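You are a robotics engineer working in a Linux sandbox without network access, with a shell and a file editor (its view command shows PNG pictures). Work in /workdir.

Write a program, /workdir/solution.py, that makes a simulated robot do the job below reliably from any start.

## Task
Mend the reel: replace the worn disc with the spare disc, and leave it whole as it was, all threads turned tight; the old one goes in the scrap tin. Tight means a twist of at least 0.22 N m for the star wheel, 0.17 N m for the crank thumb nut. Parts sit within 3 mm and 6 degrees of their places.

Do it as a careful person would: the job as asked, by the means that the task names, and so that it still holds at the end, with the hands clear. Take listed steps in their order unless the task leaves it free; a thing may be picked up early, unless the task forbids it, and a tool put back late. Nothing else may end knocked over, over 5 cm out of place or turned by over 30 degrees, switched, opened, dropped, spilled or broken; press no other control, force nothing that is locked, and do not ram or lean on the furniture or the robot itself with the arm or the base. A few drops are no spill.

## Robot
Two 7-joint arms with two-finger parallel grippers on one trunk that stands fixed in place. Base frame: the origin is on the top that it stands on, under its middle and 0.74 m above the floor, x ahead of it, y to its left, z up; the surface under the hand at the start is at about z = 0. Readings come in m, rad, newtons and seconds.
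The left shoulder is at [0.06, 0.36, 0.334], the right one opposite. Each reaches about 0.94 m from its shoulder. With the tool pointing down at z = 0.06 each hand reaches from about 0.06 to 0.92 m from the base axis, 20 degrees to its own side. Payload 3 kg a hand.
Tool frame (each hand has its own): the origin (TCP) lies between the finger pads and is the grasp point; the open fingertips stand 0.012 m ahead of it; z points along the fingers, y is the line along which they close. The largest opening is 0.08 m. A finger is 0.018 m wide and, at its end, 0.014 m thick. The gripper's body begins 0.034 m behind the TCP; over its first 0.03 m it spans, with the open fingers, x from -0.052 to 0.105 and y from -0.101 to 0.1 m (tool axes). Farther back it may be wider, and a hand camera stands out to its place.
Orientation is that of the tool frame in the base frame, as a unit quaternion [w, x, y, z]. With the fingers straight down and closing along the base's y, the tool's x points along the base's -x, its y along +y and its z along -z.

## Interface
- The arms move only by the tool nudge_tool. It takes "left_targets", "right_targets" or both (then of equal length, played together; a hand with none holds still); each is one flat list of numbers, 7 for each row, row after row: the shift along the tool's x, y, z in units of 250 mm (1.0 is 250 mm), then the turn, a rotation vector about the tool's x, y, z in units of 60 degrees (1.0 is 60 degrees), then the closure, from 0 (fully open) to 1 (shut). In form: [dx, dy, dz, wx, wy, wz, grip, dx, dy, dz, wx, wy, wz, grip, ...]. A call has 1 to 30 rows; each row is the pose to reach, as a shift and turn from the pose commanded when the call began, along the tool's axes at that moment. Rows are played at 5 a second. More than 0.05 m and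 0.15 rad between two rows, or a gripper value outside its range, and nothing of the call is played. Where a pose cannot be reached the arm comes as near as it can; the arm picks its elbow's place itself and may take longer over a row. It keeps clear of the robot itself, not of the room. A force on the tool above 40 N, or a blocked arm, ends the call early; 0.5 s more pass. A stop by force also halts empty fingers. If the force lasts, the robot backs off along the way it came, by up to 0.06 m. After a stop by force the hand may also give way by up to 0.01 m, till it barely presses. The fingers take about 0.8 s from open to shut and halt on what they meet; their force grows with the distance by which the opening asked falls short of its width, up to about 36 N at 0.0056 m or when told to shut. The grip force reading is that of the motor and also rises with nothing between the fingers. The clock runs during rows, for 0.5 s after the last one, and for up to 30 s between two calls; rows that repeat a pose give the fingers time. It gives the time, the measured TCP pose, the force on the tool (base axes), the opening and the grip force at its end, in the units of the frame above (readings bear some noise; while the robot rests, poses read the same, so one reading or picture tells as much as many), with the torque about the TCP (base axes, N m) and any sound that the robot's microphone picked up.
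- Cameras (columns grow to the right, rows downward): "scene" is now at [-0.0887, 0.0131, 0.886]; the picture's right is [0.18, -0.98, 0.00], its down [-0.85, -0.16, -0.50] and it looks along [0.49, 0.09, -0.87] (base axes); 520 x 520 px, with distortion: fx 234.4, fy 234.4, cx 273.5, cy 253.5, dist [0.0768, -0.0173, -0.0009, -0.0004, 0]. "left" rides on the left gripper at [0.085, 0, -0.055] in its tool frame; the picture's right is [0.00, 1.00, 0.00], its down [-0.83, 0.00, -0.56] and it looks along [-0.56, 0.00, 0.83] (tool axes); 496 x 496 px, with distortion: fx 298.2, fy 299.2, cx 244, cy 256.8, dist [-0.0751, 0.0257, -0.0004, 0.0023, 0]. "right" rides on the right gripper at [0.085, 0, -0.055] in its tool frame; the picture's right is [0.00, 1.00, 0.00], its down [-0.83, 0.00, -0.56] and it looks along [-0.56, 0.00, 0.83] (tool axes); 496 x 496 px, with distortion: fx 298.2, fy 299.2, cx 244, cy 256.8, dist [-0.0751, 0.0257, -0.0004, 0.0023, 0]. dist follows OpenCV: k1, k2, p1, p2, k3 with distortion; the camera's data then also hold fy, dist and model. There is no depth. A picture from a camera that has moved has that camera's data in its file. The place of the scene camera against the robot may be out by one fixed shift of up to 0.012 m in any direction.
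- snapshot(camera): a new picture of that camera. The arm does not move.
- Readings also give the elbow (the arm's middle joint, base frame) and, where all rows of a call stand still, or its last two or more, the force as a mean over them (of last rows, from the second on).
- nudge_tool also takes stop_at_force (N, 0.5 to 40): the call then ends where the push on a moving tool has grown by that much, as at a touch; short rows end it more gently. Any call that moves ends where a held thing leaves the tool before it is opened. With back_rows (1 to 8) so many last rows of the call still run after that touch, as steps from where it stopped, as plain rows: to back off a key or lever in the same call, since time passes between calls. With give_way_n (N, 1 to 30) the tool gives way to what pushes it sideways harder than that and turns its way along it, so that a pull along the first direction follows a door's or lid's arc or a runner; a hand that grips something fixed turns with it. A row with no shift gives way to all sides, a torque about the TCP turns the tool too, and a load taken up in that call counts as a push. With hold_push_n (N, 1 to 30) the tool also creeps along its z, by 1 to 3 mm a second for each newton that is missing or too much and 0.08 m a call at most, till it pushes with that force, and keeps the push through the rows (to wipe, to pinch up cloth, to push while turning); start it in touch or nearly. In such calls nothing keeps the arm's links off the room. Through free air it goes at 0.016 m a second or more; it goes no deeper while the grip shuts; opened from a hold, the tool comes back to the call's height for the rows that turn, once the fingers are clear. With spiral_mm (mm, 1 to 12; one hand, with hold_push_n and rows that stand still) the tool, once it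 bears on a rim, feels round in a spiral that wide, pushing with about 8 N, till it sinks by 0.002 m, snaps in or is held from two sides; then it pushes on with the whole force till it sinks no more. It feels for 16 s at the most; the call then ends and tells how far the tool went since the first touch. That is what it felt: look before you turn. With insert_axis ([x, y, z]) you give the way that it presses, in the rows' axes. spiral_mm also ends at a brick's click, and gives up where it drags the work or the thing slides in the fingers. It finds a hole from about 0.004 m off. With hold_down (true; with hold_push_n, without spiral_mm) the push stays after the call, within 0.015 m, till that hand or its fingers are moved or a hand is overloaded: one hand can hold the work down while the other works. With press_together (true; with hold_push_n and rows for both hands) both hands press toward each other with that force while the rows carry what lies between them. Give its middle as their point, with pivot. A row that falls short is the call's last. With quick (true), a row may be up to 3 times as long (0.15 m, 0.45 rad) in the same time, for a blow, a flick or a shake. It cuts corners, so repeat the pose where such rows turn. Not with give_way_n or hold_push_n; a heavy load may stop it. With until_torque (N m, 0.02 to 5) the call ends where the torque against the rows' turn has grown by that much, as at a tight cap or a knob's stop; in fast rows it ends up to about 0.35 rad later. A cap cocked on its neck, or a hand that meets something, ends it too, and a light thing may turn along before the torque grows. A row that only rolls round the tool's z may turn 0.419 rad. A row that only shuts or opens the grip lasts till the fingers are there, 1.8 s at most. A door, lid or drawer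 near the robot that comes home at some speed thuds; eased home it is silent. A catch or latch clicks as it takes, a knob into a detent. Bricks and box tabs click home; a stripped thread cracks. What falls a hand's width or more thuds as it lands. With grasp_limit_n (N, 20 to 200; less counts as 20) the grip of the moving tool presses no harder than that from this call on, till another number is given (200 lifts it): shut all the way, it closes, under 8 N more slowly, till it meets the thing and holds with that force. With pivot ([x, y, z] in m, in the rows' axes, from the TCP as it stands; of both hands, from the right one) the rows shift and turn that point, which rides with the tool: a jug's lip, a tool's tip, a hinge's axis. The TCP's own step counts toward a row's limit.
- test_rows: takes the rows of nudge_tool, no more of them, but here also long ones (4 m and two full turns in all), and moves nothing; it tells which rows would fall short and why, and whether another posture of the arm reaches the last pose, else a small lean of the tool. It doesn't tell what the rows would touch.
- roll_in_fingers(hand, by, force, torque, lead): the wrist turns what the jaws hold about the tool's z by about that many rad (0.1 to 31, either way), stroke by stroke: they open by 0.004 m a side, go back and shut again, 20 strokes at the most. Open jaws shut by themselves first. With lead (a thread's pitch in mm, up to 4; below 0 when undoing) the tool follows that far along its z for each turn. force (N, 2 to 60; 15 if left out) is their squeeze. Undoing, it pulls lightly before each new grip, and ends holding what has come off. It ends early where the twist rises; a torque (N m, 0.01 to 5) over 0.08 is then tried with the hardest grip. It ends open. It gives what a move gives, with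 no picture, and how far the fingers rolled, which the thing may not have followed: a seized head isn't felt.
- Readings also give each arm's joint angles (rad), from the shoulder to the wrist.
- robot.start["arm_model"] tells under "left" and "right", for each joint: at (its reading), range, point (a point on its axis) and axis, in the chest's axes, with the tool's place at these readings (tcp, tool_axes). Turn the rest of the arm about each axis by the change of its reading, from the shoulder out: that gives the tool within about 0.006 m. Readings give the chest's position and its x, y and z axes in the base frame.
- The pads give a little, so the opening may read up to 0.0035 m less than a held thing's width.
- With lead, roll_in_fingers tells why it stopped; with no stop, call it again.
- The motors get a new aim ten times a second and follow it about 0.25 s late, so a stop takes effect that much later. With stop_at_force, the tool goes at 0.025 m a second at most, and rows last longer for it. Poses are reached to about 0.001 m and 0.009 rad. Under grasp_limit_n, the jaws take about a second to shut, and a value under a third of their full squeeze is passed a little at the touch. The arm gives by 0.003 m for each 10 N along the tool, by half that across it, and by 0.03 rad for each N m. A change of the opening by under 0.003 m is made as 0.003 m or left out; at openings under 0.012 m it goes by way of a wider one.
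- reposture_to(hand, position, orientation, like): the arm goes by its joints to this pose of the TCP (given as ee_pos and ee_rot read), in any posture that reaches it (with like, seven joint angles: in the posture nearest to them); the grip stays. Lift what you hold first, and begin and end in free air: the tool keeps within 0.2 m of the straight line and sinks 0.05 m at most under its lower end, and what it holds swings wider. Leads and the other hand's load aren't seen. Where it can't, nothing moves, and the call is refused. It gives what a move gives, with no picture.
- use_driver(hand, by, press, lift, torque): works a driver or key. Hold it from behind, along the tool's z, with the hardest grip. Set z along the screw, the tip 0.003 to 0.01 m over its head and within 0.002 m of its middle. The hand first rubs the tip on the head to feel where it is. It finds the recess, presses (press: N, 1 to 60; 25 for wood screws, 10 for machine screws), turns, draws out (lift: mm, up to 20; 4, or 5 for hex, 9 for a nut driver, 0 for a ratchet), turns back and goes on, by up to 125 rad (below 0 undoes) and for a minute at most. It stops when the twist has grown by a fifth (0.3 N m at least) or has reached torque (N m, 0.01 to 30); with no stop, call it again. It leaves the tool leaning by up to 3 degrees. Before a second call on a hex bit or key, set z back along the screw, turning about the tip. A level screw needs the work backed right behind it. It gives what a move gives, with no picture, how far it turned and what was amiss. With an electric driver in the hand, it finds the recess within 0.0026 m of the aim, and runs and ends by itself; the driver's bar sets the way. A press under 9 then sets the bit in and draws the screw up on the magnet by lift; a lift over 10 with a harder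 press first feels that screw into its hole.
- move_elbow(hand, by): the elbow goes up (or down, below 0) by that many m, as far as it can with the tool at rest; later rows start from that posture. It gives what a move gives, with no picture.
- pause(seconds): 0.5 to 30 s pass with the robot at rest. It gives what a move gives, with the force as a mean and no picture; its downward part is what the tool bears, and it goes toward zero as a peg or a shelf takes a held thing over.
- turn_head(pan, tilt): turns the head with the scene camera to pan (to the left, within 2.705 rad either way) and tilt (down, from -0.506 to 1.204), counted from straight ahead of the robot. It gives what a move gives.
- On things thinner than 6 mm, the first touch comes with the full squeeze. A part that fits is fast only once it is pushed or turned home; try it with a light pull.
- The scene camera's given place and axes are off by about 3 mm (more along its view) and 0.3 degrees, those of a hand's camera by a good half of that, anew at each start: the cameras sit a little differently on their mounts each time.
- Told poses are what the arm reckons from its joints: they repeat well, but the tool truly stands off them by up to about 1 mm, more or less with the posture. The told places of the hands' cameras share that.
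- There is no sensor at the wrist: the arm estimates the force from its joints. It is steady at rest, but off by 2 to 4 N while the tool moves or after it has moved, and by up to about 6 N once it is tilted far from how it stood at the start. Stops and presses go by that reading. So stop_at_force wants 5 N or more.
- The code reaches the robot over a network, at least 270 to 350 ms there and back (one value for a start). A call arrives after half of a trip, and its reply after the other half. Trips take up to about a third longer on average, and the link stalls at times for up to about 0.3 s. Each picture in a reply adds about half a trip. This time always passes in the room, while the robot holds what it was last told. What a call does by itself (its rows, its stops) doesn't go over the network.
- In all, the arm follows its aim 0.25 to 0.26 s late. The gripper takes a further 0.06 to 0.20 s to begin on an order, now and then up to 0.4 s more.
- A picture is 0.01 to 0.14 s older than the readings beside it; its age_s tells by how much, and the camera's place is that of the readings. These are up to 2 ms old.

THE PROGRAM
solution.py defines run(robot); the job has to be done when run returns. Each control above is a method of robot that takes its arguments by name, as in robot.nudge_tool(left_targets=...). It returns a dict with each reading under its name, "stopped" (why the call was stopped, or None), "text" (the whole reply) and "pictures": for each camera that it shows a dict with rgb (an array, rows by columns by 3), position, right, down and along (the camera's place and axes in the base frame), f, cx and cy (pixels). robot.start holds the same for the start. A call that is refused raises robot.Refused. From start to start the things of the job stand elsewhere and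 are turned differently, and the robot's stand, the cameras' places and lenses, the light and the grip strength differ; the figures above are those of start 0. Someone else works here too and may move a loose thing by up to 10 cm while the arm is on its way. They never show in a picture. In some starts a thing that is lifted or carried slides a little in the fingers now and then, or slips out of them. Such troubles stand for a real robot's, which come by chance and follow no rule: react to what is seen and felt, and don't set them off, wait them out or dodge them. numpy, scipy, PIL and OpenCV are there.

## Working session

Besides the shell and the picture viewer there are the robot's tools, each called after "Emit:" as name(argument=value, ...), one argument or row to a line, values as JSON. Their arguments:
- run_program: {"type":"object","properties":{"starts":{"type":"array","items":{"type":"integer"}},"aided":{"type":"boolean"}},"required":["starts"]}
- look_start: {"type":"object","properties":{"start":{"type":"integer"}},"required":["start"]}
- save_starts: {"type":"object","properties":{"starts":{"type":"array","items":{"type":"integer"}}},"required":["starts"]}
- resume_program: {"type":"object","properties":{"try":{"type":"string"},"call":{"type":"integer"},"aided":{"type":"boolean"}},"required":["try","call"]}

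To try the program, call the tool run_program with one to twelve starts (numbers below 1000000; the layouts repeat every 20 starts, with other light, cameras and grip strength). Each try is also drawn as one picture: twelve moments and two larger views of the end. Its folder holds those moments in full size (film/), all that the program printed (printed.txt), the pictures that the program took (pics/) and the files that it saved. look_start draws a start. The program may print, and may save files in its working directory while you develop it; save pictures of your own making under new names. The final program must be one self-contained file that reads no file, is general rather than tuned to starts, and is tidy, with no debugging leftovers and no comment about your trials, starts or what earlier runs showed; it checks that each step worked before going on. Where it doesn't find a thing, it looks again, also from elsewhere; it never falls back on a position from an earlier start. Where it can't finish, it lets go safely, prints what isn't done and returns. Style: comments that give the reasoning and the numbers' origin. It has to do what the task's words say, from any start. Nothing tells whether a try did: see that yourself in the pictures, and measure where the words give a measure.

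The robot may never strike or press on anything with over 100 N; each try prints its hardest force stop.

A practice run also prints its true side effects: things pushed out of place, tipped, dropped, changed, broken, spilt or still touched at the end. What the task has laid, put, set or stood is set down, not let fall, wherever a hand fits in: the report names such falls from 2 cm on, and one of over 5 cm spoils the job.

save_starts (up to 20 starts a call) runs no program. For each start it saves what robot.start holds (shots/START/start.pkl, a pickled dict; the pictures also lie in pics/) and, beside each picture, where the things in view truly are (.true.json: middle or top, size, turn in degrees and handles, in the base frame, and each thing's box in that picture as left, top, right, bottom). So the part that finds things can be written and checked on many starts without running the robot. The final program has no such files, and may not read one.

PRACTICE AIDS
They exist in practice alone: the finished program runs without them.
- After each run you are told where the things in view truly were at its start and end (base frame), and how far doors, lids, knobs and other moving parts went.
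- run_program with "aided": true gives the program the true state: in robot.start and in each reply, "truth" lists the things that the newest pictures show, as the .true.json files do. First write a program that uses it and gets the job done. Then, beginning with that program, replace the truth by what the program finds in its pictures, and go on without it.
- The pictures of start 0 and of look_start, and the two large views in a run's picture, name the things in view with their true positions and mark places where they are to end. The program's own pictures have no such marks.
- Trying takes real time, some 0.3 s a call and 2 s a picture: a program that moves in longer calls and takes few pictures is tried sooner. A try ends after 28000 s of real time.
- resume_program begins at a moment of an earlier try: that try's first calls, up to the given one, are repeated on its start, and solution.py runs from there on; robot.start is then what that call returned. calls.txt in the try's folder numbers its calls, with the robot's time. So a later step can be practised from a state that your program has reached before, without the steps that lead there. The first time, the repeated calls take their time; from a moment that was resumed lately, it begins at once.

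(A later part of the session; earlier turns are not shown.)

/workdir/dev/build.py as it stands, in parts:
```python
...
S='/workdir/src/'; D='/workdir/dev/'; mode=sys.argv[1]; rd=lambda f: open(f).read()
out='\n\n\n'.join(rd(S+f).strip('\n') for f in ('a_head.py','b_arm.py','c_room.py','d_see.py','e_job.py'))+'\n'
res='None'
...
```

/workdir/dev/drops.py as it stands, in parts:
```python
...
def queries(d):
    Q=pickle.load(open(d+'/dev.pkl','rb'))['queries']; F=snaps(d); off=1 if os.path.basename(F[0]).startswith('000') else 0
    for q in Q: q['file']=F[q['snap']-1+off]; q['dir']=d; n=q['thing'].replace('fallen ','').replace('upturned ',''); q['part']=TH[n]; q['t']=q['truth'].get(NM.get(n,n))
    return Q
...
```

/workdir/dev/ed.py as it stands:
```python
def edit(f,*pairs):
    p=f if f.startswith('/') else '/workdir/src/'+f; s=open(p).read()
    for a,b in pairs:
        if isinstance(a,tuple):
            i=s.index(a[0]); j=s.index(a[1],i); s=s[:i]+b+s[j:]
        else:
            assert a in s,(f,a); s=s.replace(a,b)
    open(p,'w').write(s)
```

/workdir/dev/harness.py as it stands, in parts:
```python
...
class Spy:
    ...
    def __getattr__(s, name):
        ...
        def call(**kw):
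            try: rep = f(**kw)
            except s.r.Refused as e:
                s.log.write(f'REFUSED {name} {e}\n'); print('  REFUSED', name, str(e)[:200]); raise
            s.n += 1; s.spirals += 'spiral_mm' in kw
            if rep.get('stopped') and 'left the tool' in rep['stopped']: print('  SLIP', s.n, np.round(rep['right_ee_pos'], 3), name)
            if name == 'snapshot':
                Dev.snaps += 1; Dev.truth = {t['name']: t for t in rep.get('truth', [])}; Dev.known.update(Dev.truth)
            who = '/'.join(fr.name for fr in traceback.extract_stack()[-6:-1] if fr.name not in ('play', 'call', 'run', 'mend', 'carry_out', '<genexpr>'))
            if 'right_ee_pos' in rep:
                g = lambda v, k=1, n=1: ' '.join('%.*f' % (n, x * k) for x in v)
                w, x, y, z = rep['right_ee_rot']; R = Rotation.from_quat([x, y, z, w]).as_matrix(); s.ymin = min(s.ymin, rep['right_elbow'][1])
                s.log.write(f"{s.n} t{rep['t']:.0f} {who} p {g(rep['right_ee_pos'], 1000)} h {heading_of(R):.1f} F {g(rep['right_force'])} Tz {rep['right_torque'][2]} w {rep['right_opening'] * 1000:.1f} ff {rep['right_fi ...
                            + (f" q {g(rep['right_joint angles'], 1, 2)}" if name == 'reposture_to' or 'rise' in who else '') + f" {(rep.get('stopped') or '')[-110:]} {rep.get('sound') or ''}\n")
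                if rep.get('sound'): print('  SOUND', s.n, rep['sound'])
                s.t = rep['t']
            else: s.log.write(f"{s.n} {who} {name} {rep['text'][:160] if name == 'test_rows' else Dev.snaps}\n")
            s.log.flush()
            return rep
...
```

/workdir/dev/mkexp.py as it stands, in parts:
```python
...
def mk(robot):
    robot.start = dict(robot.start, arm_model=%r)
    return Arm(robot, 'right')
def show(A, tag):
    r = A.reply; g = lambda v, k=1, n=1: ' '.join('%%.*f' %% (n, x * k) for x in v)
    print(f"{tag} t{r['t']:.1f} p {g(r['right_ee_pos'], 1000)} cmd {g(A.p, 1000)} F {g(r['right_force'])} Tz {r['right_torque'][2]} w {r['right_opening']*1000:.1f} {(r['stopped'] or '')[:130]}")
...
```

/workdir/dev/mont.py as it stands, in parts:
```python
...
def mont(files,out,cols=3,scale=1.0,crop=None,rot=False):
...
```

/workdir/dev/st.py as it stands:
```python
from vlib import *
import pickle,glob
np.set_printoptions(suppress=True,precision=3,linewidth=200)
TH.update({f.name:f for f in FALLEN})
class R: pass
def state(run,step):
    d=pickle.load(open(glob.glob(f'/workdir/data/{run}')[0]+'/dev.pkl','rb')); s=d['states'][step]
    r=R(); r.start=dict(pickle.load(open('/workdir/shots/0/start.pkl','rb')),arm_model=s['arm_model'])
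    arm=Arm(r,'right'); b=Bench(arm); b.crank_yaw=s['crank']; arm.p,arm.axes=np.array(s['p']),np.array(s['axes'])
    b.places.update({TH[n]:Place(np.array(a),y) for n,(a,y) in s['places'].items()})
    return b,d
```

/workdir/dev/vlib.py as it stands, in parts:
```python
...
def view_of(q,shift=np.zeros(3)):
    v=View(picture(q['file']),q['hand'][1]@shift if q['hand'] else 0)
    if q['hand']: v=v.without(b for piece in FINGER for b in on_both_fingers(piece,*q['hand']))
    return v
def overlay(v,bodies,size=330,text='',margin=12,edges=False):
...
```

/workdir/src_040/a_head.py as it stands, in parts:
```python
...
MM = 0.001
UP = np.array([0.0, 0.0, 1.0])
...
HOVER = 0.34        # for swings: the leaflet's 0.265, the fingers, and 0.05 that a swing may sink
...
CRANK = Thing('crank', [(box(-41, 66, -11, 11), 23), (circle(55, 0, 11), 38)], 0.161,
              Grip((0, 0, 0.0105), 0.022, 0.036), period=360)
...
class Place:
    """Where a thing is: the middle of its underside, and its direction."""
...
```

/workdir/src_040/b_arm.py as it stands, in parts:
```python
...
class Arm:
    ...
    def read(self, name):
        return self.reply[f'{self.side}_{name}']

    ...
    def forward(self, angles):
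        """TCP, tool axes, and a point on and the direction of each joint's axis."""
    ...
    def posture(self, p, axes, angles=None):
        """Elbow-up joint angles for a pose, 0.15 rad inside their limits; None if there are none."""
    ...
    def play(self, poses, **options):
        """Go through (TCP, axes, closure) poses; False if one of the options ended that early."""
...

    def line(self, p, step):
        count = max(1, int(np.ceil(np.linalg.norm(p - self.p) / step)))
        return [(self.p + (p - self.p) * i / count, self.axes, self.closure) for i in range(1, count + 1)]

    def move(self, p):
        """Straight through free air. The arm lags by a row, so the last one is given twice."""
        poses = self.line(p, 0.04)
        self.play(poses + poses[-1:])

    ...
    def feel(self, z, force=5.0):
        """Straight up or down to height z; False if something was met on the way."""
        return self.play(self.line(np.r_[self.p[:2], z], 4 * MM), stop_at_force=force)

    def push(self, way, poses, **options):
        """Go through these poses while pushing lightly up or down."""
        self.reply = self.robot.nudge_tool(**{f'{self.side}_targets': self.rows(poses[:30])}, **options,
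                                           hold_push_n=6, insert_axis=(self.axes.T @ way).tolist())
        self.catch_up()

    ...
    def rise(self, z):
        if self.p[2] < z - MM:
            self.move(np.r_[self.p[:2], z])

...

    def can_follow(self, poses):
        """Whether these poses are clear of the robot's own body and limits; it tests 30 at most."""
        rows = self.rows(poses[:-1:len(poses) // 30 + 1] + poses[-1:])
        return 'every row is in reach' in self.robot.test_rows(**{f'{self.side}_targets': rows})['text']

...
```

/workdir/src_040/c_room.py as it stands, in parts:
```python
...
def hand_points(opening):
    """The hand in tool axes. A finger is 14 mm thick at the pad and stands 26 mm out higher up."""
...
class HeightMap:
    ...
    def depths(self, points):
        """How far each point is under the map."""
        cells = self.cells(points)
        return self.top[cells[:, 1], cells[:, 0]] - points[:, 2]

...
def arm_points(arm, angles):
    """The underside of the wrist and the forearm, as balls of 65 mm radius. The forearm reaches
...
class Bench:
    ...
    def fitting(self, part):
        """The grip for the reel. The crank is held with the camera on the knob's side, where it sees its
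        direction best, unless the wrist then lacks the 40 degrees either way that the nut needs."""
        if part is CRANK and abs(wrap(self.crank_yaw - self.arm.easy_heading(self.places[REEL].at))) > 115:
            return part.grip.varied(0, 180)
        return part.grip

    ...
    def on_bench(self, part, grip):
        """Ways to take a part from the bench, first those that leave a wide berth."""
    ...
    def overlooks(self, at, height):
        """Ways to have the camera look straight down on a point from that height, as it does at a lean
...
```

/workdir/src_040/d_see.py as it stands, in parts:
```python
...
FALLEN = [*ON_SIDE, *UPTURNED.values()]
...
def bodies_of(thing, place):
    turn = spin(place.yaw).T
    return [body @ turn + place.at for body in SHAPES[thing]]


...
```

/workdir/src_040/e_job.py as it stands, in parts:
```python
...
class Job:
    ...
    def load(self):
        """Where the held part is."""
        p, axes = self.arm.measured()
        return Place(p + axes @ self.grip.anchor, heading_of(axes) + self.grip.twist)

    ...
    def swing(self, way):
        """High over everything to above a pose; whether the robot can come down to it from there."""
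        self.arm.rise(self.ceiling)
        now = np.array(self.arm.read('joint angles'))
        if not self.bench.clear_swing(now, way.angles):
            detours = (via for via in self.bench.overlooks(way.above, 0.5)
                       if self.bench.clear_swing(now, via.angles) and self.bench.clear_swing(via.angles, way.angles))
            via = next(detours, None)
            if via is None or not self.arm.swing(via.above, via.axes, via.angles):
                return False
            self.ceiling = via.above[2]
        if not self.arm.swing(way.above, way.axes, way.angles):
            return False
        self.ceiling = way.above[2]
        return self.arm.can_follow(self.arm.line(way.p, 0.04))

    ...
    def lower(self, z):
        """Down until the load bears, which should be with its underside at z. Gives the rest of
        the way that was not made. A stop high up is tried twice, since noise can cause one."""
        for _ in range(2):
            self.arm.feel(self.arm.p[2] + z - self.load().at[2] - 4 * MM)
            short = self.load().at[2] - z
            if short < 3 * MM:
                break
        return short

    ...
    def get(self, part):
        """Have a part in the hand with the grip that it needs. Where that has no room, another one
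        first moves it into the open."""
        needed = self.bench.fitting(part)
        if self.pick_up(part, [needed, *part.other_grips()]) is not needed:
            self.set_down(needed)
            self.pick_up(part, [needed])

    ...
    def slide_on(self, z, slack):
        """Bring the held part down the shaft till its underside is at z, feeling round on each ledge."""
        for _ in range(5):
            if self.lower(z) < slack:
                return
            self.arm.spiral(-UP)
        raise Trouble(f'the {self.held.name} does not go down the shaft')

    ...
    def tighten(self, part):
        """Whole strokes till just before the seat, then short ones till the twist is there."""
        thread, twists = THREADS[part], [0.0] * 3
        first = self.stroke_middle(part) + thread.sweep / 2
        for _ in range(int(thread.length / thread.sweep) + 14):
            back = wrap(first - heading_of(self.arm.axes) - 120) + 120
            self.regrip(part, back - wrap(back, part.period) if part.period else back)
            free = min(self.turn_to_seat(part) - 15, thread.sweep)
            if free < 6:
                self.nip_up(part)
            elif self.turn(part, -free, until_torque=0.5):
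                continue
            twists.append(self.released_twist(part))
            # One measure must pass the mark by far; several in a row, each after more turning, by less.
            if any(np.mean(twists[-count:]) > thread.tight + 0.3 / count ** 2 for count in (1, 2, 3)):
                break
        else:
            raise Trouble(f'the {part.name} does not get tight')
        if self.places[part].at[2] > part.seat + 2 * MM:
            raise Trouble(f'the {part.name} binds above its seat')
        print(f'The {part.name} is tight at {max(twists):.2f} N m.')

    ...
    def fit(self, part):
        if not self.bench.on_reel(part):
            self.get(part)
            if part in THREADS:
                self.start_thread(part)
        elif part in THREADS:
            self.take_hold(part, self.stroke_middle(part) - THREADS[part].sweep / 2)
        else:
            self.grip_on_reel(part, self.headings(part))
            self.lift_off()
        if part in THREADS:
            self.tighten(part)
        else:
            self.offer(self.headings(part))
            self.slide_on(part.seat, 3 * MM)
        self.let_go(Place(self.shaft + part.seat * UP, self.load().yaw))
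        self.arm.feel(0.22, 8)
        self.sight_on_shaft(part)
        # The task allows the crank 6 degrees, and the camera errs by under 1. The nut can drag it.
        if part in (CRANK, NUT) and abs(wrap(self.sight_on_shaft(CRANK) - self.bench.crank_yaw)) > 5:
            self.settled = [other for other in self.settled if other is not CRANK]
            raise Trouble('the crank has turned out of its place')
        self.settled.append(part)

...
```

```bash
cd /workdir && for d in data/040_*; do echo $d; grep " q " $d/trace.txt | awk '{for(i=1;i<=NF;i++) if($i=="q"){ if($(i+3)>0.9||$(i+3)<-0.9) print "  ",$1,$3,$5,$6,$7,$9,"q",$(i+1),$(i+2),$(i+3),$(i+4),$(i+5),$(i+6),$(i+7)}}'; done; sed -n '/^301 /,/^313 /p' data/040_start116/trace.txt | cut -c1-200;  sed -n '/^488 /,/^498 /p' data/040_start110/trace.txt | cut -c1-200; python -c "
import pickle;s=pickle.load(open('shots/0/start.pkl','rb'));print(s['arm_model']['right'])"
```

```text
data/040_start102
   473 go_over/swing/rise/move 550.3 -3.2 340.4 -9.4 q -0.26 0.29 0.98 1.82 -0.26 1.17 -2.18
data/040_start107
   474 go_over/swing/rise/move 351.9 99.7 339.9 29.7 q 0.08 -0.02 0.92 2.06 0.02 1.09 -2.67
   489 go_to_reel/go_over/glide/glide/swing 354.9 96.0 203.0 30.3 q -0.07 0.34 1.08 2.21 -0.42 0.81 -2.38
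   548 go_over/swing/rise/move 351.8 95.6 339.7 -3.4 q -0.37 -0.11 1.34 2.08 0.12 1.09 -2.17
data/040_start109
   430 go_to_reel/go_over/glide/glide/swing 301.5 149.8 205.0 29.7 q 0.12 0.41 1.04 2.13 -0.47 0.85 -2.21
   437 go_over/swing/rise/move 301.2 150.5 339.9 29.8 q -0.11 0.14 1.28 1.99 -0.15 1.11 -2.42
   452 go_to_reel/go_over/glide/glide/swing 303.9 147.1 203.4 37.8 q 0.11 0.41 1.06 2.13 -0.48 0.86 -2.35
   502 go_over/swing/rise/move 302.5 145.3 339.8 15.6 q -0.20 0.15 1.37 2.00 -0.17 1.11 -2.17
data/040_start110
   425 go_to_reel/go_over/glide/glide/swing 354.6 95.8 203.4 30.5 q -0.05 0.32 1.06 2.21 -0.40 0.81 -2.40
   475 go_over/swing/rise/move 353.1 94.8 340.0 8.5 q -0.69 0.18 1.74 2.08 -0.19 1.10 -2.15
data/040_start112
data/040_start113
   414 go_to_reel/go_over/glide/glide/swing 353.9 96.6 203.6 30.4 q -0.20 0.47 1.24 2.19 -0.59 0.88 -2.27
   469 go_over/swing/rise/move 353.3 96.0 339.9 11.4 q -0.57 0.35 1.68 2.06 -0.38 1.15 -2.06
data/040_start114
   171 go_over/swing/rise/move 660.2 -139.9 339.9 139.9 q 1.18 0.44 -0.98 1.67 0.38 1.24 0.81
   475 go_to_reel/go_over/glide/glide/swing 550.5 1.6 203.3 -0.1 q -0.22 0.53 0.94 1.95 -0.53 0.93 -2.16
   483 go_over/swing/rise/move 550.1 1.6 340.5 -0.2 q -0.33 0.34 1.08 1.81 -0.32 1.19 -2.29
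data/040_start115
   472 go_to_reel/go_over/glide/glide/swing 552.3 -2.6 202.4 9.5 q -0.27 0.56 0.98 1.95 -0.58 0.95 -2.31
   504 go_to_reel/go_over/glide/glide/swing 551.1 -2.4 203.4 9.6 q -0.30 0.58 1.03 1.95 -0.62 0.96 -2.28
   553 go_over/swing/rise/move 549.3 -2.6 340.6 -9.5 q -0.42 0.38 1.19 1.82 -0.38 1.20 -2.09
data/040_start116
   460 go_to_reel/go_over/glide/glide/swing 306.4 146.0 203.8 37.3 q -0.07 0.61 1.26 2.11 -0.73 0.96 -2.19
   515 go_over/swing/rise/move 304.4 145.3 340.4 18.5 q -0.29 0.47 1.57 1.98 -0.50 1.21 -1.99
data/040_start117
   171 go_over/swing/rise/move 559.9 -200.5 339.6 160.0 q 1.57 -0.22 -1.21 2.13 -0.23 1.10 0.83
   582 go_over/swing/rise/move 550.4 3.0 340.2 0.2 q -0.24 0.30 0.98 1.80 -0.27 1.18 -2.33
data/040_start118
   424 go_to_reel/go_over/glide/glide/swing 304.7 46.8 203.6 32.4 q -0.19 -0.05 1.22 2.46 0.08 0.70 -2.74
   474 go_over/swing/rise/move 304.2 46.0 339.8 19.6 q -0.77 0.67 1.98 2.26 -0.64 1.26 -1.96
data/040_start119
   494 go_to_reel/go_over/glide/glide/swing 352.0 100.3 204.4 30.3 q -0.06 0.35 1.09 2.20 -0.42 0.82 -2.37
   502 go_over/swing/rise/move 351.6 100.3 340.1 30.3 q -0.36 -0.06 1.35 2.06 0.07 1.09 -2.72
   517 go_to_reel/go_over/glide/glide/swing 354.3 96.7 203.4 30.3 q -0.23 0.52 1.28 2.19 -0.65 0.90 -2.23
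   566 go_over/swing/rise/move 353.5 95.6 339.9 11.5 q -0.55 0.43 1.68 2.05 -0.46 1.18 -2.01
301 remove/set_down/sight/look snapshot 25
    find pressure plate snap 25 score 0.75 moved [-0.4  0. ] 0.0 err [ 1.1 -0.3  0. ] 0.0 tilt 0
STEP 6 remove worn disc c301 t726 sp2 shaft [303.14 149.5 ]
302 t730 go_over/swing/rise/move p 380.5 -322.1 340.4 h 120.3 F 0.7 0.4 -0.9 Tz 0.23 w 59.8 ff 0.1 q 0.31 -0.45 -0.49 2.51 0.41 1.54 0.83  
303 t733 grip_on_reel/go_to_reel/go_over/swing/swing p 306.1 148.6 339.4 h 165.1 F 0.4 -0.3 1.5 Tz 0.0 w 59.8 ff 0.1 q 0.82 0.22 0.08 1.83 0.69 1.49 0.96  
304 grip_on_reel/go_to_reel/go_over/swing/can_follow test_rows every row is in reach
305 t736 remove/grip_on_reel/move p 304.7 149.1 220.0 h 165.1 F 1.2 -0.7 0.4 Tz 0.08 w 59.8 ff 0.0  
306 t737 remove/grip_on_reel/jaws p 304.8 149.0 219.9 h 165.1 F 1.3 -0.8 0.3 Tz 0.08 w 59.8 ff 0.0  
307 t744 remove/grip_on_reel/feel p 305.6 149.1 111.5 h 165.0 F -0.6 0.0 2.1 Tz 0.22 w 59.8 ff 0.1  
308 t746 remove/grip_on_reel/close_on/jaws p 305.4 149.8 111.8 h 164.9 F 0.2 3.3 1.6 Tz 0.3 w 46.5 ff 33.2  
309 t747 remove/lift_off/feel p 305.4 149.9 111.8 h 164.8 F -1.5 -1.4 1.5 Tz -0.15 w 46.5 ff 33.0 l changed by as much as was asked; the commanded pose now lies on the row's line, as far along as the 
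310 t751 remove/lift_off/spiral/push p 305.1 150.8 112.5 h 164.1 F 0.4 -3.9 2.5 Tz 0.3 w 41.9 ff 32.1 ol passed its limit at 43 N (the readings are from after the stop); the commanded pose is now the 
311 t755 remove/lift_off/feel p 305.0 150.4 167.1 h 164.2 F 0.6 -1.0 -1.0 Tz 0.15 w 24.1 ff 0.1 stopped in row 15 (right hand): the held thing left the tool; the commanded pose is now the measured one
TROUBLE a part slipped out of the fingers
312 t756 recover/get_clear/let_go/jaws p 305.1 150.5 167.3 h 164.2 F -0.1 -1.0 -1.0 Tz 0.09 w 60.1 ff 0.0  
313 t760 recover/recover/get_clear/feel p 305.1 150.6 227.5 h 164.2 F 1.3 -1.5 -0.6 Tz -0.15 w 60.1 ff 0.0  
488 t1105 go_to_reel/go_over/glide/glide p 352.3 100.1 203.8 h 269.8 F -0.7 -2.1 -3.3 Tz -0.2 w 21.6 ff 35.0  
489 t1106 go_to_reel/go_over/glide/glide/swing p 352.5 99.9 203.8 h 269.8 F -0.7 -2.2 -3.2 Tz -0.19 w 21.6 ff 35.1 q 0.76 0.17 0.24 2.22 -0.05 0.76 -0.53  
490 t1107 fit/offer/move p 352.6 99.9 203.8 h 269.8 F -0.8 -2.2 -3.2 Tz -0.2 w 21.6 ff 35.0  
491 fit/offer/off_in_grip/look snapshot 59
    find crank snap 59 score 0.36 moved [-0.1 -0.2] 0.1 err [ 0.5 -0.9 -0.1] -0.0 tilt 0
492 t1110 fit/slide_on/lower/feel p 352.7 99.9 188.0 h 269.8 F -1.7 -1.4 -1.4 Tz -0.19 w 21.6 ff 34.9 l changed by as much as was asked; the commanded pose now lies on the row's line, as far along as 
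493 t1112 fit/slide_on/lower/feel p 352.1 99.4 181.9 h 269.8 F -1.3 -2.1 0.8 Tz -0.26 w 21.6 ff 35.4 l changed by as much as was asked; the commanded pose now lies on the row's line, as far along as t
494 t1114 fit/slide_on/spiral/push p 351.5 98.9 175.1 h 269.8 F -1.3 -1.6 -1.5 Tz -0.26 w 21.6 ff 35.1 ol passed its limit at 40 N (the readings are from after the stop); the commanded pose is now the
495 t1115 fit/slide_on/lower/feel p 351.8 99.2 175.0 h 269.8 F -0.7 -1.2 -1.5 Tz -0.21 w 21.6 ff 34.8 l changed by as much as was asked; the commanded pose now lies on the row's line, as far along as 
496 t1116 fit/let_go/jaws p 351.8 99.2 174.9 h 269.8 F -0.3 -1.0 -1.9 Tz -0.21 w 35.6 ff 0.1  
497 t1119 fit/feel p 351.9 98.7 220.3 h 269.8 F -1.0 -0.1 -2.0 Tz -0.26 w 35.6 ff 0.1  
498 fit/sight_on_shaft/look snapshot 60
{'at': [0.32463, -0.12095, 0.09111, 1.95302, 0.01187, 1.30812, 0.41347], 'range': [[-2.86234, 2.86234], [-1.72788, 1.72788], [-2.86234, 2.86234], [0.10472, 3.03687], [-2.86234, 2.86234], [-0.57596, 3.12414], [-3.64774, 2.07694]], 'point': [[0.06, -0.36, 0.0], [0.06, -0.36, 0.0], [0.0239, -0.3722, 0.3137], [0.0988, -0.339, 0.3236], [0.4578, -0.1811, 0.304], [0.4578, -0.1811, 0.304], [0.5385, -0.1458, 0.1971]], 'axis': [[0.0, 0.0, 1.0], [-0.3189, 0.9478, 0.0], [-0.1144, -0.0385, 0.9927], [-0.4031, 0.9151, -0.011], [0.8851, 0.3869, -0.2587], [-0.4004, 0.9164, 0.0005], [0.0008, 0.0009, -1.0]], 'slides': [False, False, False, False, False, False, False], 'tcp': [0.5386, -0.1457, 0.0971], 'tool_axes': [[-1.0, 0.0015, -0.0008], [0.0015, 1.0, 0.0009], [0.0008, 0.0009, -1.0]]}
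```

```bash
cd /workdir && grep -hE "^(OK|BAD)" runs/038_*/printed.txt data/039_*/printed.txt | cut -c1-200; echo; grep -hv "^ " data/036_start62/printed.txt | cut -c1-200 | head -20; cat dev/e20.py | head -40; cat dev/mkexp.py
```

```text
BAD thumb nut c144 s31 [-29. -26. 213.] ([34.0, -187.0, 12.0], 84) ['stand', 't sits awry in the fingers', 'stand', 't sits awry in the fingers', 'stand', 't sits awry in the fingers', 'stand']
BAD crank c247 s59 [238.  94.  59.] ([210.0, 104.0, 39.0], 25) ['stand', 't sits awry in the fingers', 'stand', 't sits awry in the fingers', 'stand', 't sits awry in the fingers', 'stand', 'stand']
OK  star wheel c426 s68 [ -65. -112.   69.] ([-62.0, -115.0, 6.0], 0) []
BAD star wheel c457 s105 [ -59. -120.   83.] ([-57.0, -121.0, 6.0], 0) ['ething over the star wheel', 'se is now the measured one', 'heel is nowhere to be seen', 'heel is nowhere to be seen']
BAD thumb nut c146 s36 [-17. -34. 213.] ([-18.0, -211.0, 12.0], 90) ['stand', 't sits awry in the fingers', 'stand', 't sits awry in the fingers', 'stand', 't sits awry in the fingers', 'stand']
OK  crank c289 s58 None ([-7.0, -110.0, 19.0], 0) ['slipped out of the fingers', 'stand', 't something over the crank']
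OK  crank c416 s63 None None []
OK  crank c452 s68 None None []
BAD star wheel c536 s75 None ([101.0, -17.0, 9.0], 165) ['slipped out of the fingers', 'nnot get at the star wheel']
BAD sleeve c562 s80 [ 18. -74. 162.] ([14.0, -72.0, 8.0], 0) ['d cannot get at the sleeve']
OK  cover c591 s88 [  59. -186.   68.] ([63.0, -260.0, 18.0], 0) []
BAD cover c622 s94 [  27. -111.  194.] ([35.0, -240.0, 27.0], 90) ['stand', 'ot get at the fallen cover']
OK  pressure plate c661 s102 [   4. -171.   97.] ([1.0, -168.0, 8.0], 0) []
OK  pressure plate c691 s109 [   4. -167.  149.] ([2.0, -170.0, 8.0], 0) []
BAD worn disc c738 s143 [-22. -33. 206.] ([39.0, -183.0, 5.0], 0) ['disc is nowhere to be seen', 'disc is nowhere to be seen']

shaft [549.25   2.32   0.  ] crank 0.1 {'spare disc': 'err [-0.4 -0.6  0. ] -0.0 tilt 0'}
DROP thumb nut dist 0.001 (array([-142.,   90.,    8.]), 'tilt', 180)
DROP crank dist 0.017 (array([-227., -244.,   11.]), 'tilt', 94)
DROP star wheel dist 0.009 None
DROP sleeve dist 0.040 None
DROP cover dist 0.057 (array([-145., -166.,   23.]), 'tilt', 12)
DROP pressure plate dist 0.092 (array([ -61., -126.,    8.]), 'tilt', 0)
DROP worn disc dist 0.077 (array([ -23., -113.,   13.]), 'tilt', 2)
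^^^^^^^^^^
KeyError: 'enough'

END ['7 scrap worn disc c313 t670 sp1'] calls 328 t 694.2 cpu 46 elbow y -0.3649 shaft [549.9    1.92] low {'leaflet': 0.69, 'thumb nut': 0.32, 'crank': 0.39, 'star wheel': 0.39, 'sleeve': 0.43, 'cove

W={45: ([0.8793435774231803, -0.13281281059779415, 0.34], [[0.28187002211687123, 0.9171142683786295, 0.28187002211687123], [0.6484977182934681, -0.39862440810408356, 0.6484977182934683], [0.7071067811865476, 0.0, -0.7071067811865475]], [0.19711782724342047, 0.861982403451729, -0.06216452595269932, 0.9364343825995465, 0.8298243486746733, 1.0214248789433635, 1.8133810313284109], [0.8793435774231803, -0.13281281059779415, 0.03192132034355964]), 30: ([0.8795912508773748, -0.1322429888454817, 0.22], [[0.34521886398667184, 0.9171142683786295, 0.19931220405204175], [0.7942442545890728, -0.39862440810408356, 0.4585571341893147], [0.49999999999999994, 0.0, -0.8660254037844387]], [0.25549976957095055, 1.054581144196289, -0.12412314782216169, 0.8209596906101226, 0.6253917160276973, 1.0315297202566942, 1.92694], [0.8795912508773748, -0.1322429888454817, 0.032398076211353315])}; W42=([0.7504258528649596, -0.040105242658044785, 0.34], [[-0.02194660050633941, 0.999518230675374, -0.021946600506339415], [0.7067661188301367, 0.03103718008404943, 0.7067661188301368], [0.7071067811865476, 0.0, -0.7071067811865475]], [0.283896418860983, 0.5889634340345274, -0.0007996558024950324, 1.3435207633436472, 0.852635627704817, 1.1426709870887009, 1.4768667373709334])
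def legs(A,p,axes,angles,depth=2):
    if A.swing(p,axes,angles): print('  ok',np.round(p,3),A.read('joint angles'),A.reply['t']); return True
    print('  refused',np.round(p,3),np.round(angles,2))
    if not depth: return False
    mid=(np.array(A.read('joint angles'))+angles)/2
    return legs(A,*A.forward(mid)[:2],mid,depth-1) and legs(A,p,axes,angles,depth-1)
def run(robot):
    np.set_printoptions(suppress=True)
    Arm(robot,'left').move(np.array([0.30,0.50,0.45]))
    A=Arm(robot,'right')
    def home():
        legs(A,np.array([0.5483,0.0031,0.34]),hand_axes(-45,45),np.array([0.81,0.21,0.04,1.87,-0.84,1.26,-1.15]))
    home(); print('42'); legs(A,*map(np.array,W42))
    for tilt,(above,axes,angles,p) in W.items():
        print('tilt',tilt); home()
        if legs(A,np.array(above),np.array(axes),np.array(angles)):
            print(robot.test_rows(right_targets=A.rows(A.line(np.array(p),0.04)))['text'][:400])
        else:
            print(robot.test_rows(right_targets=A.rows([(np.array(above),np.array(axes),0.0)]))['text'][:600])
"""mkexp.py FILE: head + arm + experiment"""
import sys,pickle
rd=lambda f: open(f).read()
am=pickle.load(open('/workdir/shots/%s/start.pkl'%(sys.argv[2] if len(sys.argv)>2 else 0),'rb'))['arm_model']
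pre='''
def mk(robot):
    robot.start = dict(robot.start, arm_model=%r)
    return Arm(robot, 'right')
def show(A, tag):
    r = A.reply; g = lambda v, k=1, n=1: ' '.join('%%.*f' %% (n, x * k) for x in v)
    print(f"{tag} t{r['t']:.1f} p {g(r['right_ee_pos'], 1000)} cmd {g(A.p, 1000)} F {g(r['right_force'])} Tz {r['right_torque'][2]} w {r['right_opening']*1000:.1f} {(r['stopped'] or '')[:130]}")
def tr(robot, name):
    for t in robot.snapshot(camera='right').get('truth', []):
        if name in t['name']: print('   ', t['name'], t.get('centre'), t['yaw'], t.get('tilt'))
''' % am
open('/workdir/solution.py','w').write(rd('/workdir/src/a_head.py')+'\n\n'+rd('/workdir/src/b_arm.py')+pre+rd(sys.argv[1]))
```

```bash
cd /workdir/dev && python - <<'E'
from ed import edit
edit('b_arm.py',
 (("    def line(self, p, step):","    def move(self, p):"),'''    def line(self, p, step, start=None):
        start = self.p if start is None else start
        count = max(1, int(np.ceil(np.linalg.norm(p - start) / step)))
        return [(point, self.axes, self.closure) for point in np.linspace(start, p, count + 1)[1:]]

'''),
 ('''    def push(self, way''','''    def touch_down(self, z):
        """The same down to where something should bear. At 20 mm a second that would be a knock of
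        40 N, so from 5 mm over it to 5 mm under it the hand goes at a third of that."""
        near = np.r_[self.p[:2], min(z + 5 * MM, self.p[2])]
        self.play(self.line(near, 4 * MM) + self.line(np.r_[near[:2], z - 5 * MM], 1.5 * MM, near), stop_at_force=5)

    def push(self, way'''),
 ('''    def can_follow(self''','''    def lift_elbow(self):
        """Rows that turn the hand let the elbow sag to one side, by and by into the way of things."""
        if abs(self.read('joint angles')[2]) > 0.6:
            self.reply = self.robot.move_elbow(hand=self.side, by=0.2)

    def can_follow(self'''))
edit('e_job.py',
 ("""        self.arm.rise(self.ceiling)
        now =""","""        self.arm.rise(self.ceiling)
        self.arm.lift_elbow()
        now ="""),
 ("self.arm.feel(self.arm.p[2] + z - self.load().at[2] - 4 * MM)","self.arm.touch_down(self.arm.p[2] + z - self.load().at[2])"),
 ("""            self.slide_on(part.seat, 3 * MM)
""","""            # A part may have slid down in the fingers unseen. Only the crank has a ledge so near its seat.
            self.slide_on(part.seat, (3 if part is CRANK else 9) * MM)
"""),
 ("THREADS[part], [0.0] * 3","THREADS[part], []"),
 ("if any(np.mean(twists[-count:]) > thread.tight + 0.3 / count ** 2 for count in (1, 2, 3)):",
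  "if np.cumsum(np.array(twists[::-1]) - thread.tight).max() > 0.3:"))
edit('/workdir/dev/harness.py',("name == 'reposture_to' or","name in ('reposture_to', 'move_elbow') or"))
E
cat > e21.py <<'E'
def run(robot):
    A = mk(robot); show(A, 'start'); print(A.read('joint angles'), A.read('elbow'))
    for by in (0.2, 0.2, -0.05, 0.2):
        A.reply = robot.move_elbow(hand='right', by=by); show(A, f'elbow {by}'); print(A.read('joint angles'), A.read('elbow'), A.reply['text'][:300])
    A.closure = 1 - A.read('opening') / 0.08
    A.move(A.p + 0.01 * UP); show(A, 'up')
E
python mkexp.py e21.py; sed -n '470,476p' ../runs/040_start118/calls.txt | cut -c1-100
```

```text
470 1123.0 s nudge_tool
471 1124.0 s nudge_tool
472 1127.8 s nudge_tool
473 1128.2 s snapshot
474 1130.3 s nudge_tool
475 1135.6 s nudge_tool
476 1137.8 s nudge_tool
```

Emit:
resume_program(
  try="040_start118",
  call=472,
)

```text
start 118: the program ran to its end; ended at 1137 s after 5 calls; force stops 0; side effects: none; picture: runs/041_start118/film.png
truly, at the start (base frame, m): spare disc middle [0.313, -0.058, 0.005], turned 117.0 degrees; drag cover middle [0.302, 0.05, 0.115], turned -90.0 degrees; reel crank middle [0.302, 0.037, 0.18], turned -90.0 degrees; star wheel middle [0.302, 0.048, 0.154], turned -90.0 degrees; crank thumb nut middle [0.302, 0.05, 0.177], turned -90.0 degrees; troll scrap top [0.172, 0.004, 0.004], turned 115.0 degrees; leaflet middle [0.577, 0.157, 0.133], turned -106.0 degrees
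truly, at the end (base frame, m): drag cover middle [0.302, 0.05, 0.115], turned -90.0 degrees; spacer sleeve middle [0.303, 0.05, 0.141], turned 45.0 degrees; reel crank middle [0.529, -0.269, 0.019], turned -140.0 degrees; star wheel middle [0.3, 0.051, 0.154], turned 147.0 degrees; worn disc middle [0.184, 0.005, 0.009], turned -41.0 degrees; troll scrap top [0.172, 0.004, 0.004], turned 115.0 degrees; scrap tin middle [0.172, 0.004, 0.014], turned 115.0 degrees; leaflet middle [0.577, 0.157, 0.133], turned -106.0 degrees
start t1127.8 p 304.0 46.0 220.2 cmd 304.0 46.0 220.2 F 1.2 -0.1 0.8 Tz -0.02 w 75.5 
[-0.613, 0.583, 1.665, 2.407, -0.747, 0.944, -1.918] [0.244, -0.3889, 0.6021]
elbow 0.2 t1129.5 p 304.2 46.3 219.9 cmd 304.0 46.0 220.2 F 0.5 0.1 1.2 Tz -0.08 w 75.5 
[-0.81, 0.199, 1.836, 2.447, -0.283, 0.764, -2.248] [0.1461, -0.3349, 0.6478] t: 1129.5
left_ee_pos: [0.3001, 0.5004, 0.45]
left_ee_rot: [0.0, 0.0, 1.0, 0.0]
left_force: [-1.1, -0.2, -0.4]
left_torque: [-0.1, -0.21, -0.13]
left_opening: 0.08
left_finger_force: 0.1
left_joint angles: [-0.168, -0.937, -0.234, 2.52, -0.188, 1.546, -0.304]
left_elbow: [-0.1479, 0.3441, 0.586]
rig
elbow 0.2 t1131.5 p 304.0 46.3 219.9 cmd 304.0 46.0 220.2 F -0.5 -0.6 0.8 Tz -0.08 w 75.5 
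[-1.478, 0.068, 2.506, 2.454, -0.063, 0.74, -2.409] [0.105, -0.311, 0.654] t: 1131.5
left_ee_pos: [0.3001, 0.5004, 0.45]
left_ee_rot: [0.0, 0.0, 1.0, 0.0]
left_force: [-0.5, -0.7, 0.0]
left_torque: [0.01, -0.23, -0.17]
left_opening: 0.08
left_finger_force: 0.0
left_joint angles: [-0.168, -0.937, -0.234, 2.52, -0.188, 1.546, -0.304]
left_elbow: [-0.1479, 0.3441, 0.586]
righ
elbow -0.05 t1133.9 p 304.3 46.3 220.1 cmd 304.0 46.0 220.2 F -0.9 0.1 0.8 Tz -0.02 w 75.5 
[-0.611, 0.579, 1.663, 2.405, -0.744, 0.944, -1.92] [0.2439, -0.3881, 0.6031] t: 1133.9
left_ee_pos: [0.3002, 0.5003, 0.45]
left_ee_rot: [0.0, 0.0, 1.0, 0.0]
left_force: [0.1, 0.9, -0.5]
left_torque: [-0.16, -0.12, -0.14]
left_opening: 0.08
left_finger_force: 0.1
left_joint angles: [-0.168, -0.939, -0.234, 2.52, -0.188, 1.546, -0.304]
left_elbow: [-0.1479, 0.3441, 0.586]
righ
elbow 0.2 t1135.5 p 304.2 46.3 219.9 cmd 304.0 46.0 220.2 F -0.4 0.5 0.8 Tz -0.06 w 75.5 
[-0.808, 0.201, 1.834, 2.447, -0.284, 0.764, -2.246] [0.146, -0.335, 0.648] t: 1135.5
left_ee_pos: [0.3001, 0.5004, 0.45]
left_ee_rot: [0.0, 0.0, 1.0, 0.0]
left_force: [-0.2, 1.1, -0.1]
left_torque: [-0.24, -0.15, -0.07]
left_opening: 0.08
left_finger_force: 0.1
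left_joint angles: [-0.168, -0.937, -0.234, 2.52, -0.188, 1.546, -0.304]
left_elbow: [-0.1479, 0.3441, 0.586]
rig
up t1136.8 p 303.6 46.5 229.7 cmd 304.0 46.0 230.2 F -0.3 0.7 -0.2 Tz -0.07 w 75.5
```

```bash
cd /workdir/dev && cat > d60.py <<'E'
from st import *
b,d=state('040_start118',14); arm=b.arm
now=np.array([-0.77,0.67,1.98,2.26,-0.64,1.26,-1.96]); p,axes=arm.forward(now)[:2]; print(p, arm.posture(p,axes,now), arm.posture(p,axes))
ways=list(islice(b.on_bench(CRANK,b.fitting(CRANK)),3))+b.overlooks(np.array([.5,-.2,0]),0.5)[:2]
heights, hand = b.heights(0.02), hand_points(0.08)
for w in ways:
    print(w.angles)
    out=[]
    for a in np.linspace(now,w.angles,25):
        p,axes=arm.forward(a)[:2]
        out.append((int((heights.depths(p+hand@axes.T-0.015*UP)>0).sum()),int((heights.depths(arm_points(arm,a))>0).sum()),int(p[2]*1000)))
    print(out)
E
python d60.py
```

```text
[0.302 0.047 0.34 ] None [ 1.033 -0.225  0.     2.301  0.001  1.068 -2.459]
[ 0.206 -0.179 -0.     2.252  0.     1.068 -0.492]
[(0, 0, 339), (0, 0, 313), (0, 0, 289), (0, 0, 268), (0, 0, 248), (0, 0, 231), (0, 0, 217), (0, 0, 205), (0, 0, 195), (0, 0, 188), (0, 0, 184), (37, 0, 183), (108, 0, 184), (119, 0, 187), (81, 1, 193), (31, 0, 201), (6, 0, 211), (0, 0, 223), (0, 0, 237), (0, 0, 252), (0, 0, 268), (0, 0, 285), (0, 0, 303), (0, 0, 321), (0, 0, 340)]
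[ 0.206 -0.179 -0.     2.252  0.     1.068 -0.492]
[(0, 0, 339), (0, 0, 313), (0, 0, 289), (0, 0, 268), (0, 0, 248), (0, 0, 231), (0, 0, 217), (0, 0, 205), (0, 0, 195), (0, 0, 188), (0, 0, 184), (37, 0, 183), (108, 0, 184), (119, 0, 187), (81, 1, 193), (31, 0, 201), (6, 0, 211), (0, 0, 223), (0, 0, 237), (0, 0, 252), (0, 0, 268), (0, 0, 285), (0, 0, 303), (0, 0, 321), (0, 0, 340)]
[ 0.529  0.142  0.     1.676 -0.292  1.842 -0.522]
[(0, 0, 339), (0, 0, 321), (0, 0, 304), (0, 0, 288), (0, 0, 274), (0, 0, 262), (0, 0, 251), (0, 0, 243), (0, 0, 236), (0, 0, 232), (4, 0, 231), (4, 0, 231), (21, 0, 234), (73, 0, 239), (186, 0, 247), (245, 0, 256), (202, 0, 267), (99, 0, 280), (15, 0, 295), (0, 0, 311), (0, 0, 329), (0, 0, 347), (0, 0, 366), (0, 0, 386), (0, 0, 406)]
[ 0.132  0.088 -0.     1.755  0.356  1.777  0.643]
[(0, 0, 339), (0, 0, 320), (0, 0, 302), (0, 0, 286), (0, 0, 272), (0, 0, 260), (0, 0, 250), (0, 0, 242), (0, 0, 236), (21, 0, 233), (87, 0, 231), (90, 0, 232), (53, 0, 234), (29, 1, 239), (16, 2, 245), (2, 0, 254), (0, 0, 265), (0, 0, 277), (0, 0, 291), (0, 0, 307), (0, 0, 324), (0, 0, 343), (0, 0, 363), (0, 0, 384), (0, 0, 406)]
```

```bash
cd /workdir/dev && python - <<'E'
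from ed import edit
edit('b_arm.py',
 (("    def lift_elbow(self):","    def can_follow(self"),'''    def unwind(self):
        """Rows that turn the hand wind the upper arm round, and a swing from there would dip far.
        So the joints first go back by some 0.5 rad at a time, with the hand where it is."""
        now, goal = np.array(self.read('joint angles')), self.posture(self.p, self.axes)
        if goal is not None:
            for angles in np.linspace(now, goal, int(abs(now[2] - goal[2]) / 0.4), endpoint=False)[1:]:
                self.swing(self.p, self.axes, angles, 0)

'''))
edit('e_job.py',("lift_elbow","unwind"))
E
cat > e21.py <<'E'
def run(robot):
    A = mk(robot); show(A, 'start'); print(A.read('joint angles'), A.read('elbow'))
    A.closure = 1 - A.read('opening') / 0.08
    A.rise(0.34); sw = A.swing
    def swing(*a):
        q0 = np.array(A.read('joint angles')); r = sw(*a); q1 = np.array(A.read('joint angles'))
        print(r, q1, A.read('elbow'), ((A.forward((q0 + q1) / 2)[0] - A.forward(q0)[0]) * 1e3).round(), A.reply['t']); return r
    A.swing = swing; A.unwind()
E
python mkexp.py e21.py
```

```text
(no output)
```

Emit:
resume_program(
  try="040_start118",
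  call=472,
)

```text
start 118: the program ran to its end; ended at 1136 s after 4 calls; force stops 0; side effects: none; picture: runs/042_start118/film.png
truly, at the start (base frame, m): spare disc middle [0.313, -0.058, 0.005], turned 117.0 degrees; drag cover middle [0.302, 0.05, 0.115], turned -90.0 degrees; reel crank middle [0.302, 0.037, 0.18], turned -90.0 degrees; star wheel middle [0.302, 0.048, 0.154], turned -90.0 degrees; crank thumb nut middle [0.302, 0.05, 0.177], turned -90.0 degrees; troll scrap top [0.172, 0.004, 0.004], turned 115.0 degrees; leaflet middle [0.577, 0.157, 0.133], turned -106.0 degrees
truly, at the end (base frame, m): drag cover middle [0.302, 0.05, 0.115], turned -90.0 degrees; reel crank middle [0.529, -0.269, 0.019], turned -140.0 degrees; star wheel middle [0.3, 0.051, 0.154], turned 147.0 degrees; worn disc middle [0.184, 0.005, 0.009], turned -41.0 degrees; troll scrap top [0.172, 0.004, 0.004], turned 115.0 degrees; scrap tin middle [0.172, 0.004, 0.014], turned 115.0 degrees; leaflet middle [0.577, 0.157, 0.133], turned -106.0 degrees
start t1127.8 p 304.0 46.0 220.2 cmd 304.0 46.0 220.2 F 1.2 -0.1 0.8 Tz -0.02 w 75.5 
[-0.613, 0.583, 1.665, 2.407, -0.747, 0.944, -1.918] [0.244, -0.3889, 0.6021]
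True [-0.716  0.759  1.958  2.251 -0.723  1.312 -1.895] [0.2569, -0.43, 0.5851] [ 0. -1.  1.] 1130.8
True [ 0.449 -0.269  0.55   2.3    0.155  1.073 -2.578] [0.0269, -0.328, 0.657] [ -36.  -17. -137.] 1134.2
True [ 0.733 -0.237  0.283  2.302  0.07   1.066 -2.512] [0.047, -0.341, 0.6601] [-0. -0.  1.] 1135.7
```

View /workdir/runs/042_start118/film.png

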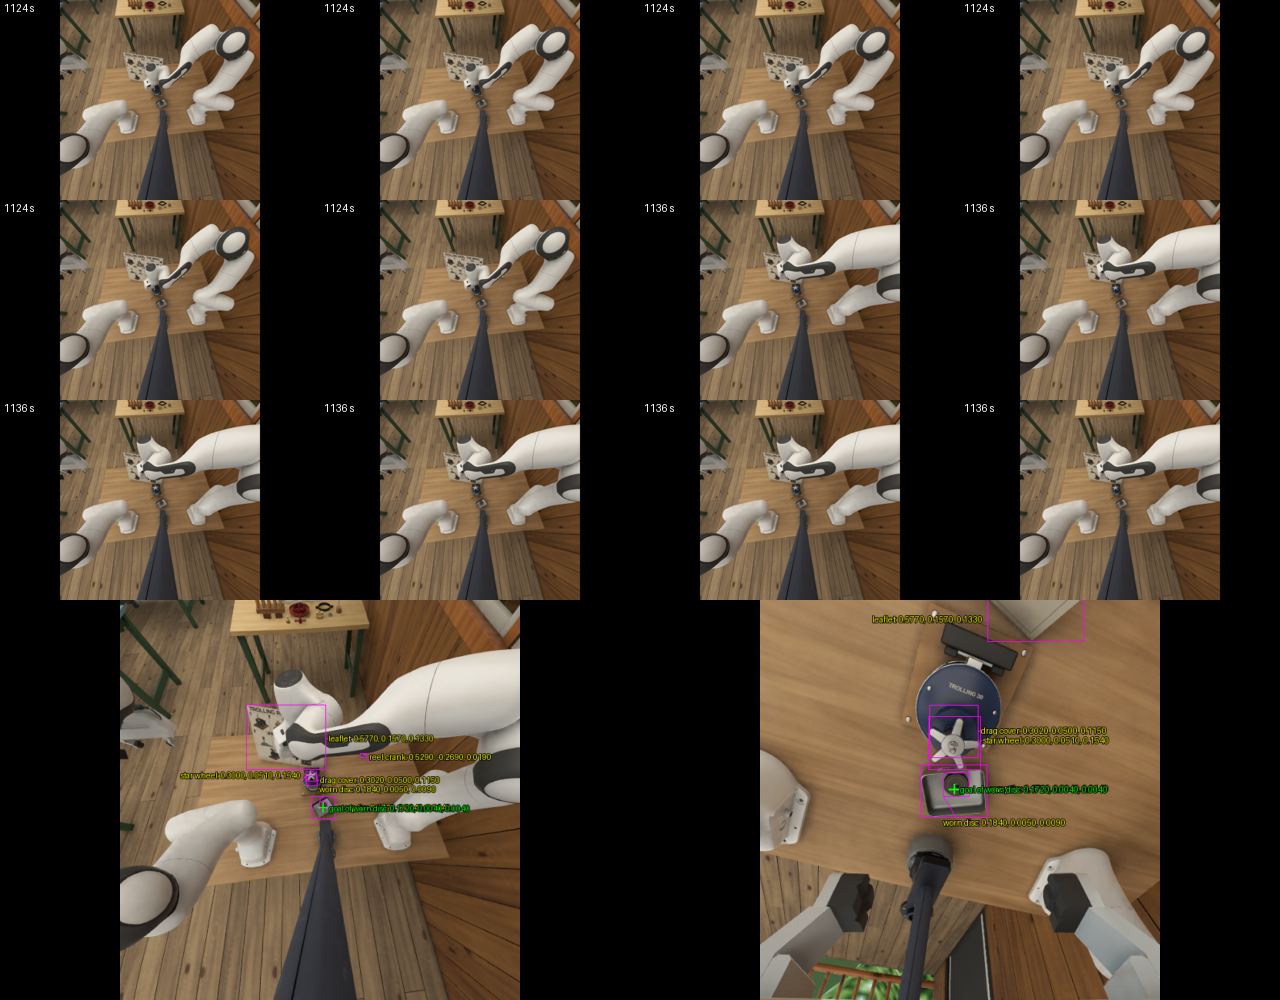

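```bash
cd /workdir/dev && cat > e21.py <<'E'
def run(robot):
    A = mk(robot); show(A, 'start'); print(A.read('joint angles'), A.read('elbow'))
    A.closure = 1 - A.read('opening') / 0.08
    A.rise(0.34); sw = A.swing
    def swing(*a):
        q0 = np.array(A.read('joint angles')); r = sw(*a); q1 = np.array(A.read('joint angles'))
        print(r, q1, A.read('elbow'), ((A.forward((q0 + q1) / 2)[0] - A.forward(q0)[0]) * 1e3).round(), A.reply['t']); return r
    swing(A.p, A.axes, A.posture(A.p, A.axes), 0); print(A.reply['text'][-300:])
E
python mkexp.py e21.py
```

```text
(no output)
```

Emit:
resume_program(
  try="040_start118",
  call=472,
)

```text
start 118: the program ran to its end; ended at 1134 s after 2 calls; force stops 0; side effects: none; picture: runs/043_start118/film.png
truly, at the start (base frame, m): spare disc middle [0.313, -0.058, 0.005], turned 117.0 degrees; drag cover middle [0.302, 0.05, 0.115], turned -90.0 degrees; reel crank middle [0.302, 0.037, 0.18], turned -90.0 degrees; star wheel middle [0.302, 0.048, 0.154], turned -90.0 degrees; crank thumb nut middle [0.302, 0.05, 0.177], turned -90.0 degrees; troll scrap top [0.172, 0.004, 0.004], turned 115.0 degrees; leaflet middle [0.577, 0.157, 0.133], turned -106.0 degrees
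truly, at the end (base frame, m): drag cover middle [0.302, 0.05, 0.115], turned -90.0 degrees; reel crank middle [0.529, -0.269, 0.019], turned -140.0 degrees; star wheel middle [0.3, 0.051, 0.154], turned 147.0 degrees; worn disc middle [0.184, 0.005, 0.009], turned -41.0 degrees; troll scrap top [0.172, 0.004, 0.004], turned 115.0 degrees; scrap tin middle [0.172, 0.004, 0.014], turned 115.0 degrees; leaflet middle [0.577, 0.157, 0.133], turned -106.0 degrees
start t1127.8 p 304.0 46.0 220.2 cmd 304.0 46.0 220.2 F 1.2 -0.1 0.8 Tz -0.02 w 75.5 
[-0.613, 0.583, 1.665, 2.407, -0.747, 0.944, -1.918] [0.244, -0.3889, 0.6021]
True [ 1.005 -0.227  0.024  2.302  0.003  1.065 -2.456] [0.0629, -0.351, 0.6601] [ -27.  -21. -156.] 1133.9
 -0.04, -0.04]
right_opening: 0.0755
right_finger_force: 0.1
right_joint angles: [1.005, -0.227, 0.024, 2.302, 0.003, 1.065, -2.456]
right_elbow: [0.0629, -0.351, 0.6601]
chest position: [0.0, 0.0, 0.334]
chest axes: [[1.0, 0.0, 0.0], [0.0, 1.0, 0.0], [0.0, 0.0, 1.0]]
head pan, tilt: [-0.105, 1.187]
```

```bash
cd /workdir/dev && python - <<'E'
from ed import edit
edit('b_arm.py',
 (("    def unwind(self):","    def can_follow(self"),'''    def unwind(self):
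        """Rows that turn the hand wind the upper arm round, so that an even swing from there would dip
        far. High over everything, the robot may find its own way back to the usual posture."""
        if abs(self.read('joint angles')[2]) > 1 and self.p[2] > HOVER - MM:
            usual = self.posture(self.p, self.axes)
            if usual is not None:
                self.swing(self.p, self.axes, usual, halvings=0)

'''))
E
cat > d61.py <<'E'
from drops import *
ims=[]
for d in sorted(glob.glob('/workdir/data/039_*')):
    for q in queries(d):
        if q['t'] and 'fallen' in q['thing'] and 'nut' in q['thing'] and q['found'] and q['snap']<22:
            v=view_of(q,q['shift']); th=[f for f in FALLEN if f.name==q['thing']][0]
            ims.append(overlay(v,bodies_of(th,Place(*q['found'])),250,f"{d[-3:]} s{q['snap']} {q['kind']} {q['score']:.2f} held {bool(q['held'])} t{q['t'].get('tilt')} w{q['hand'][2]*1e3:.1f}",25))
mont(ims,'/workdir/pics/m.png',6)
E
python d61.py
```

```text
(no output)
```

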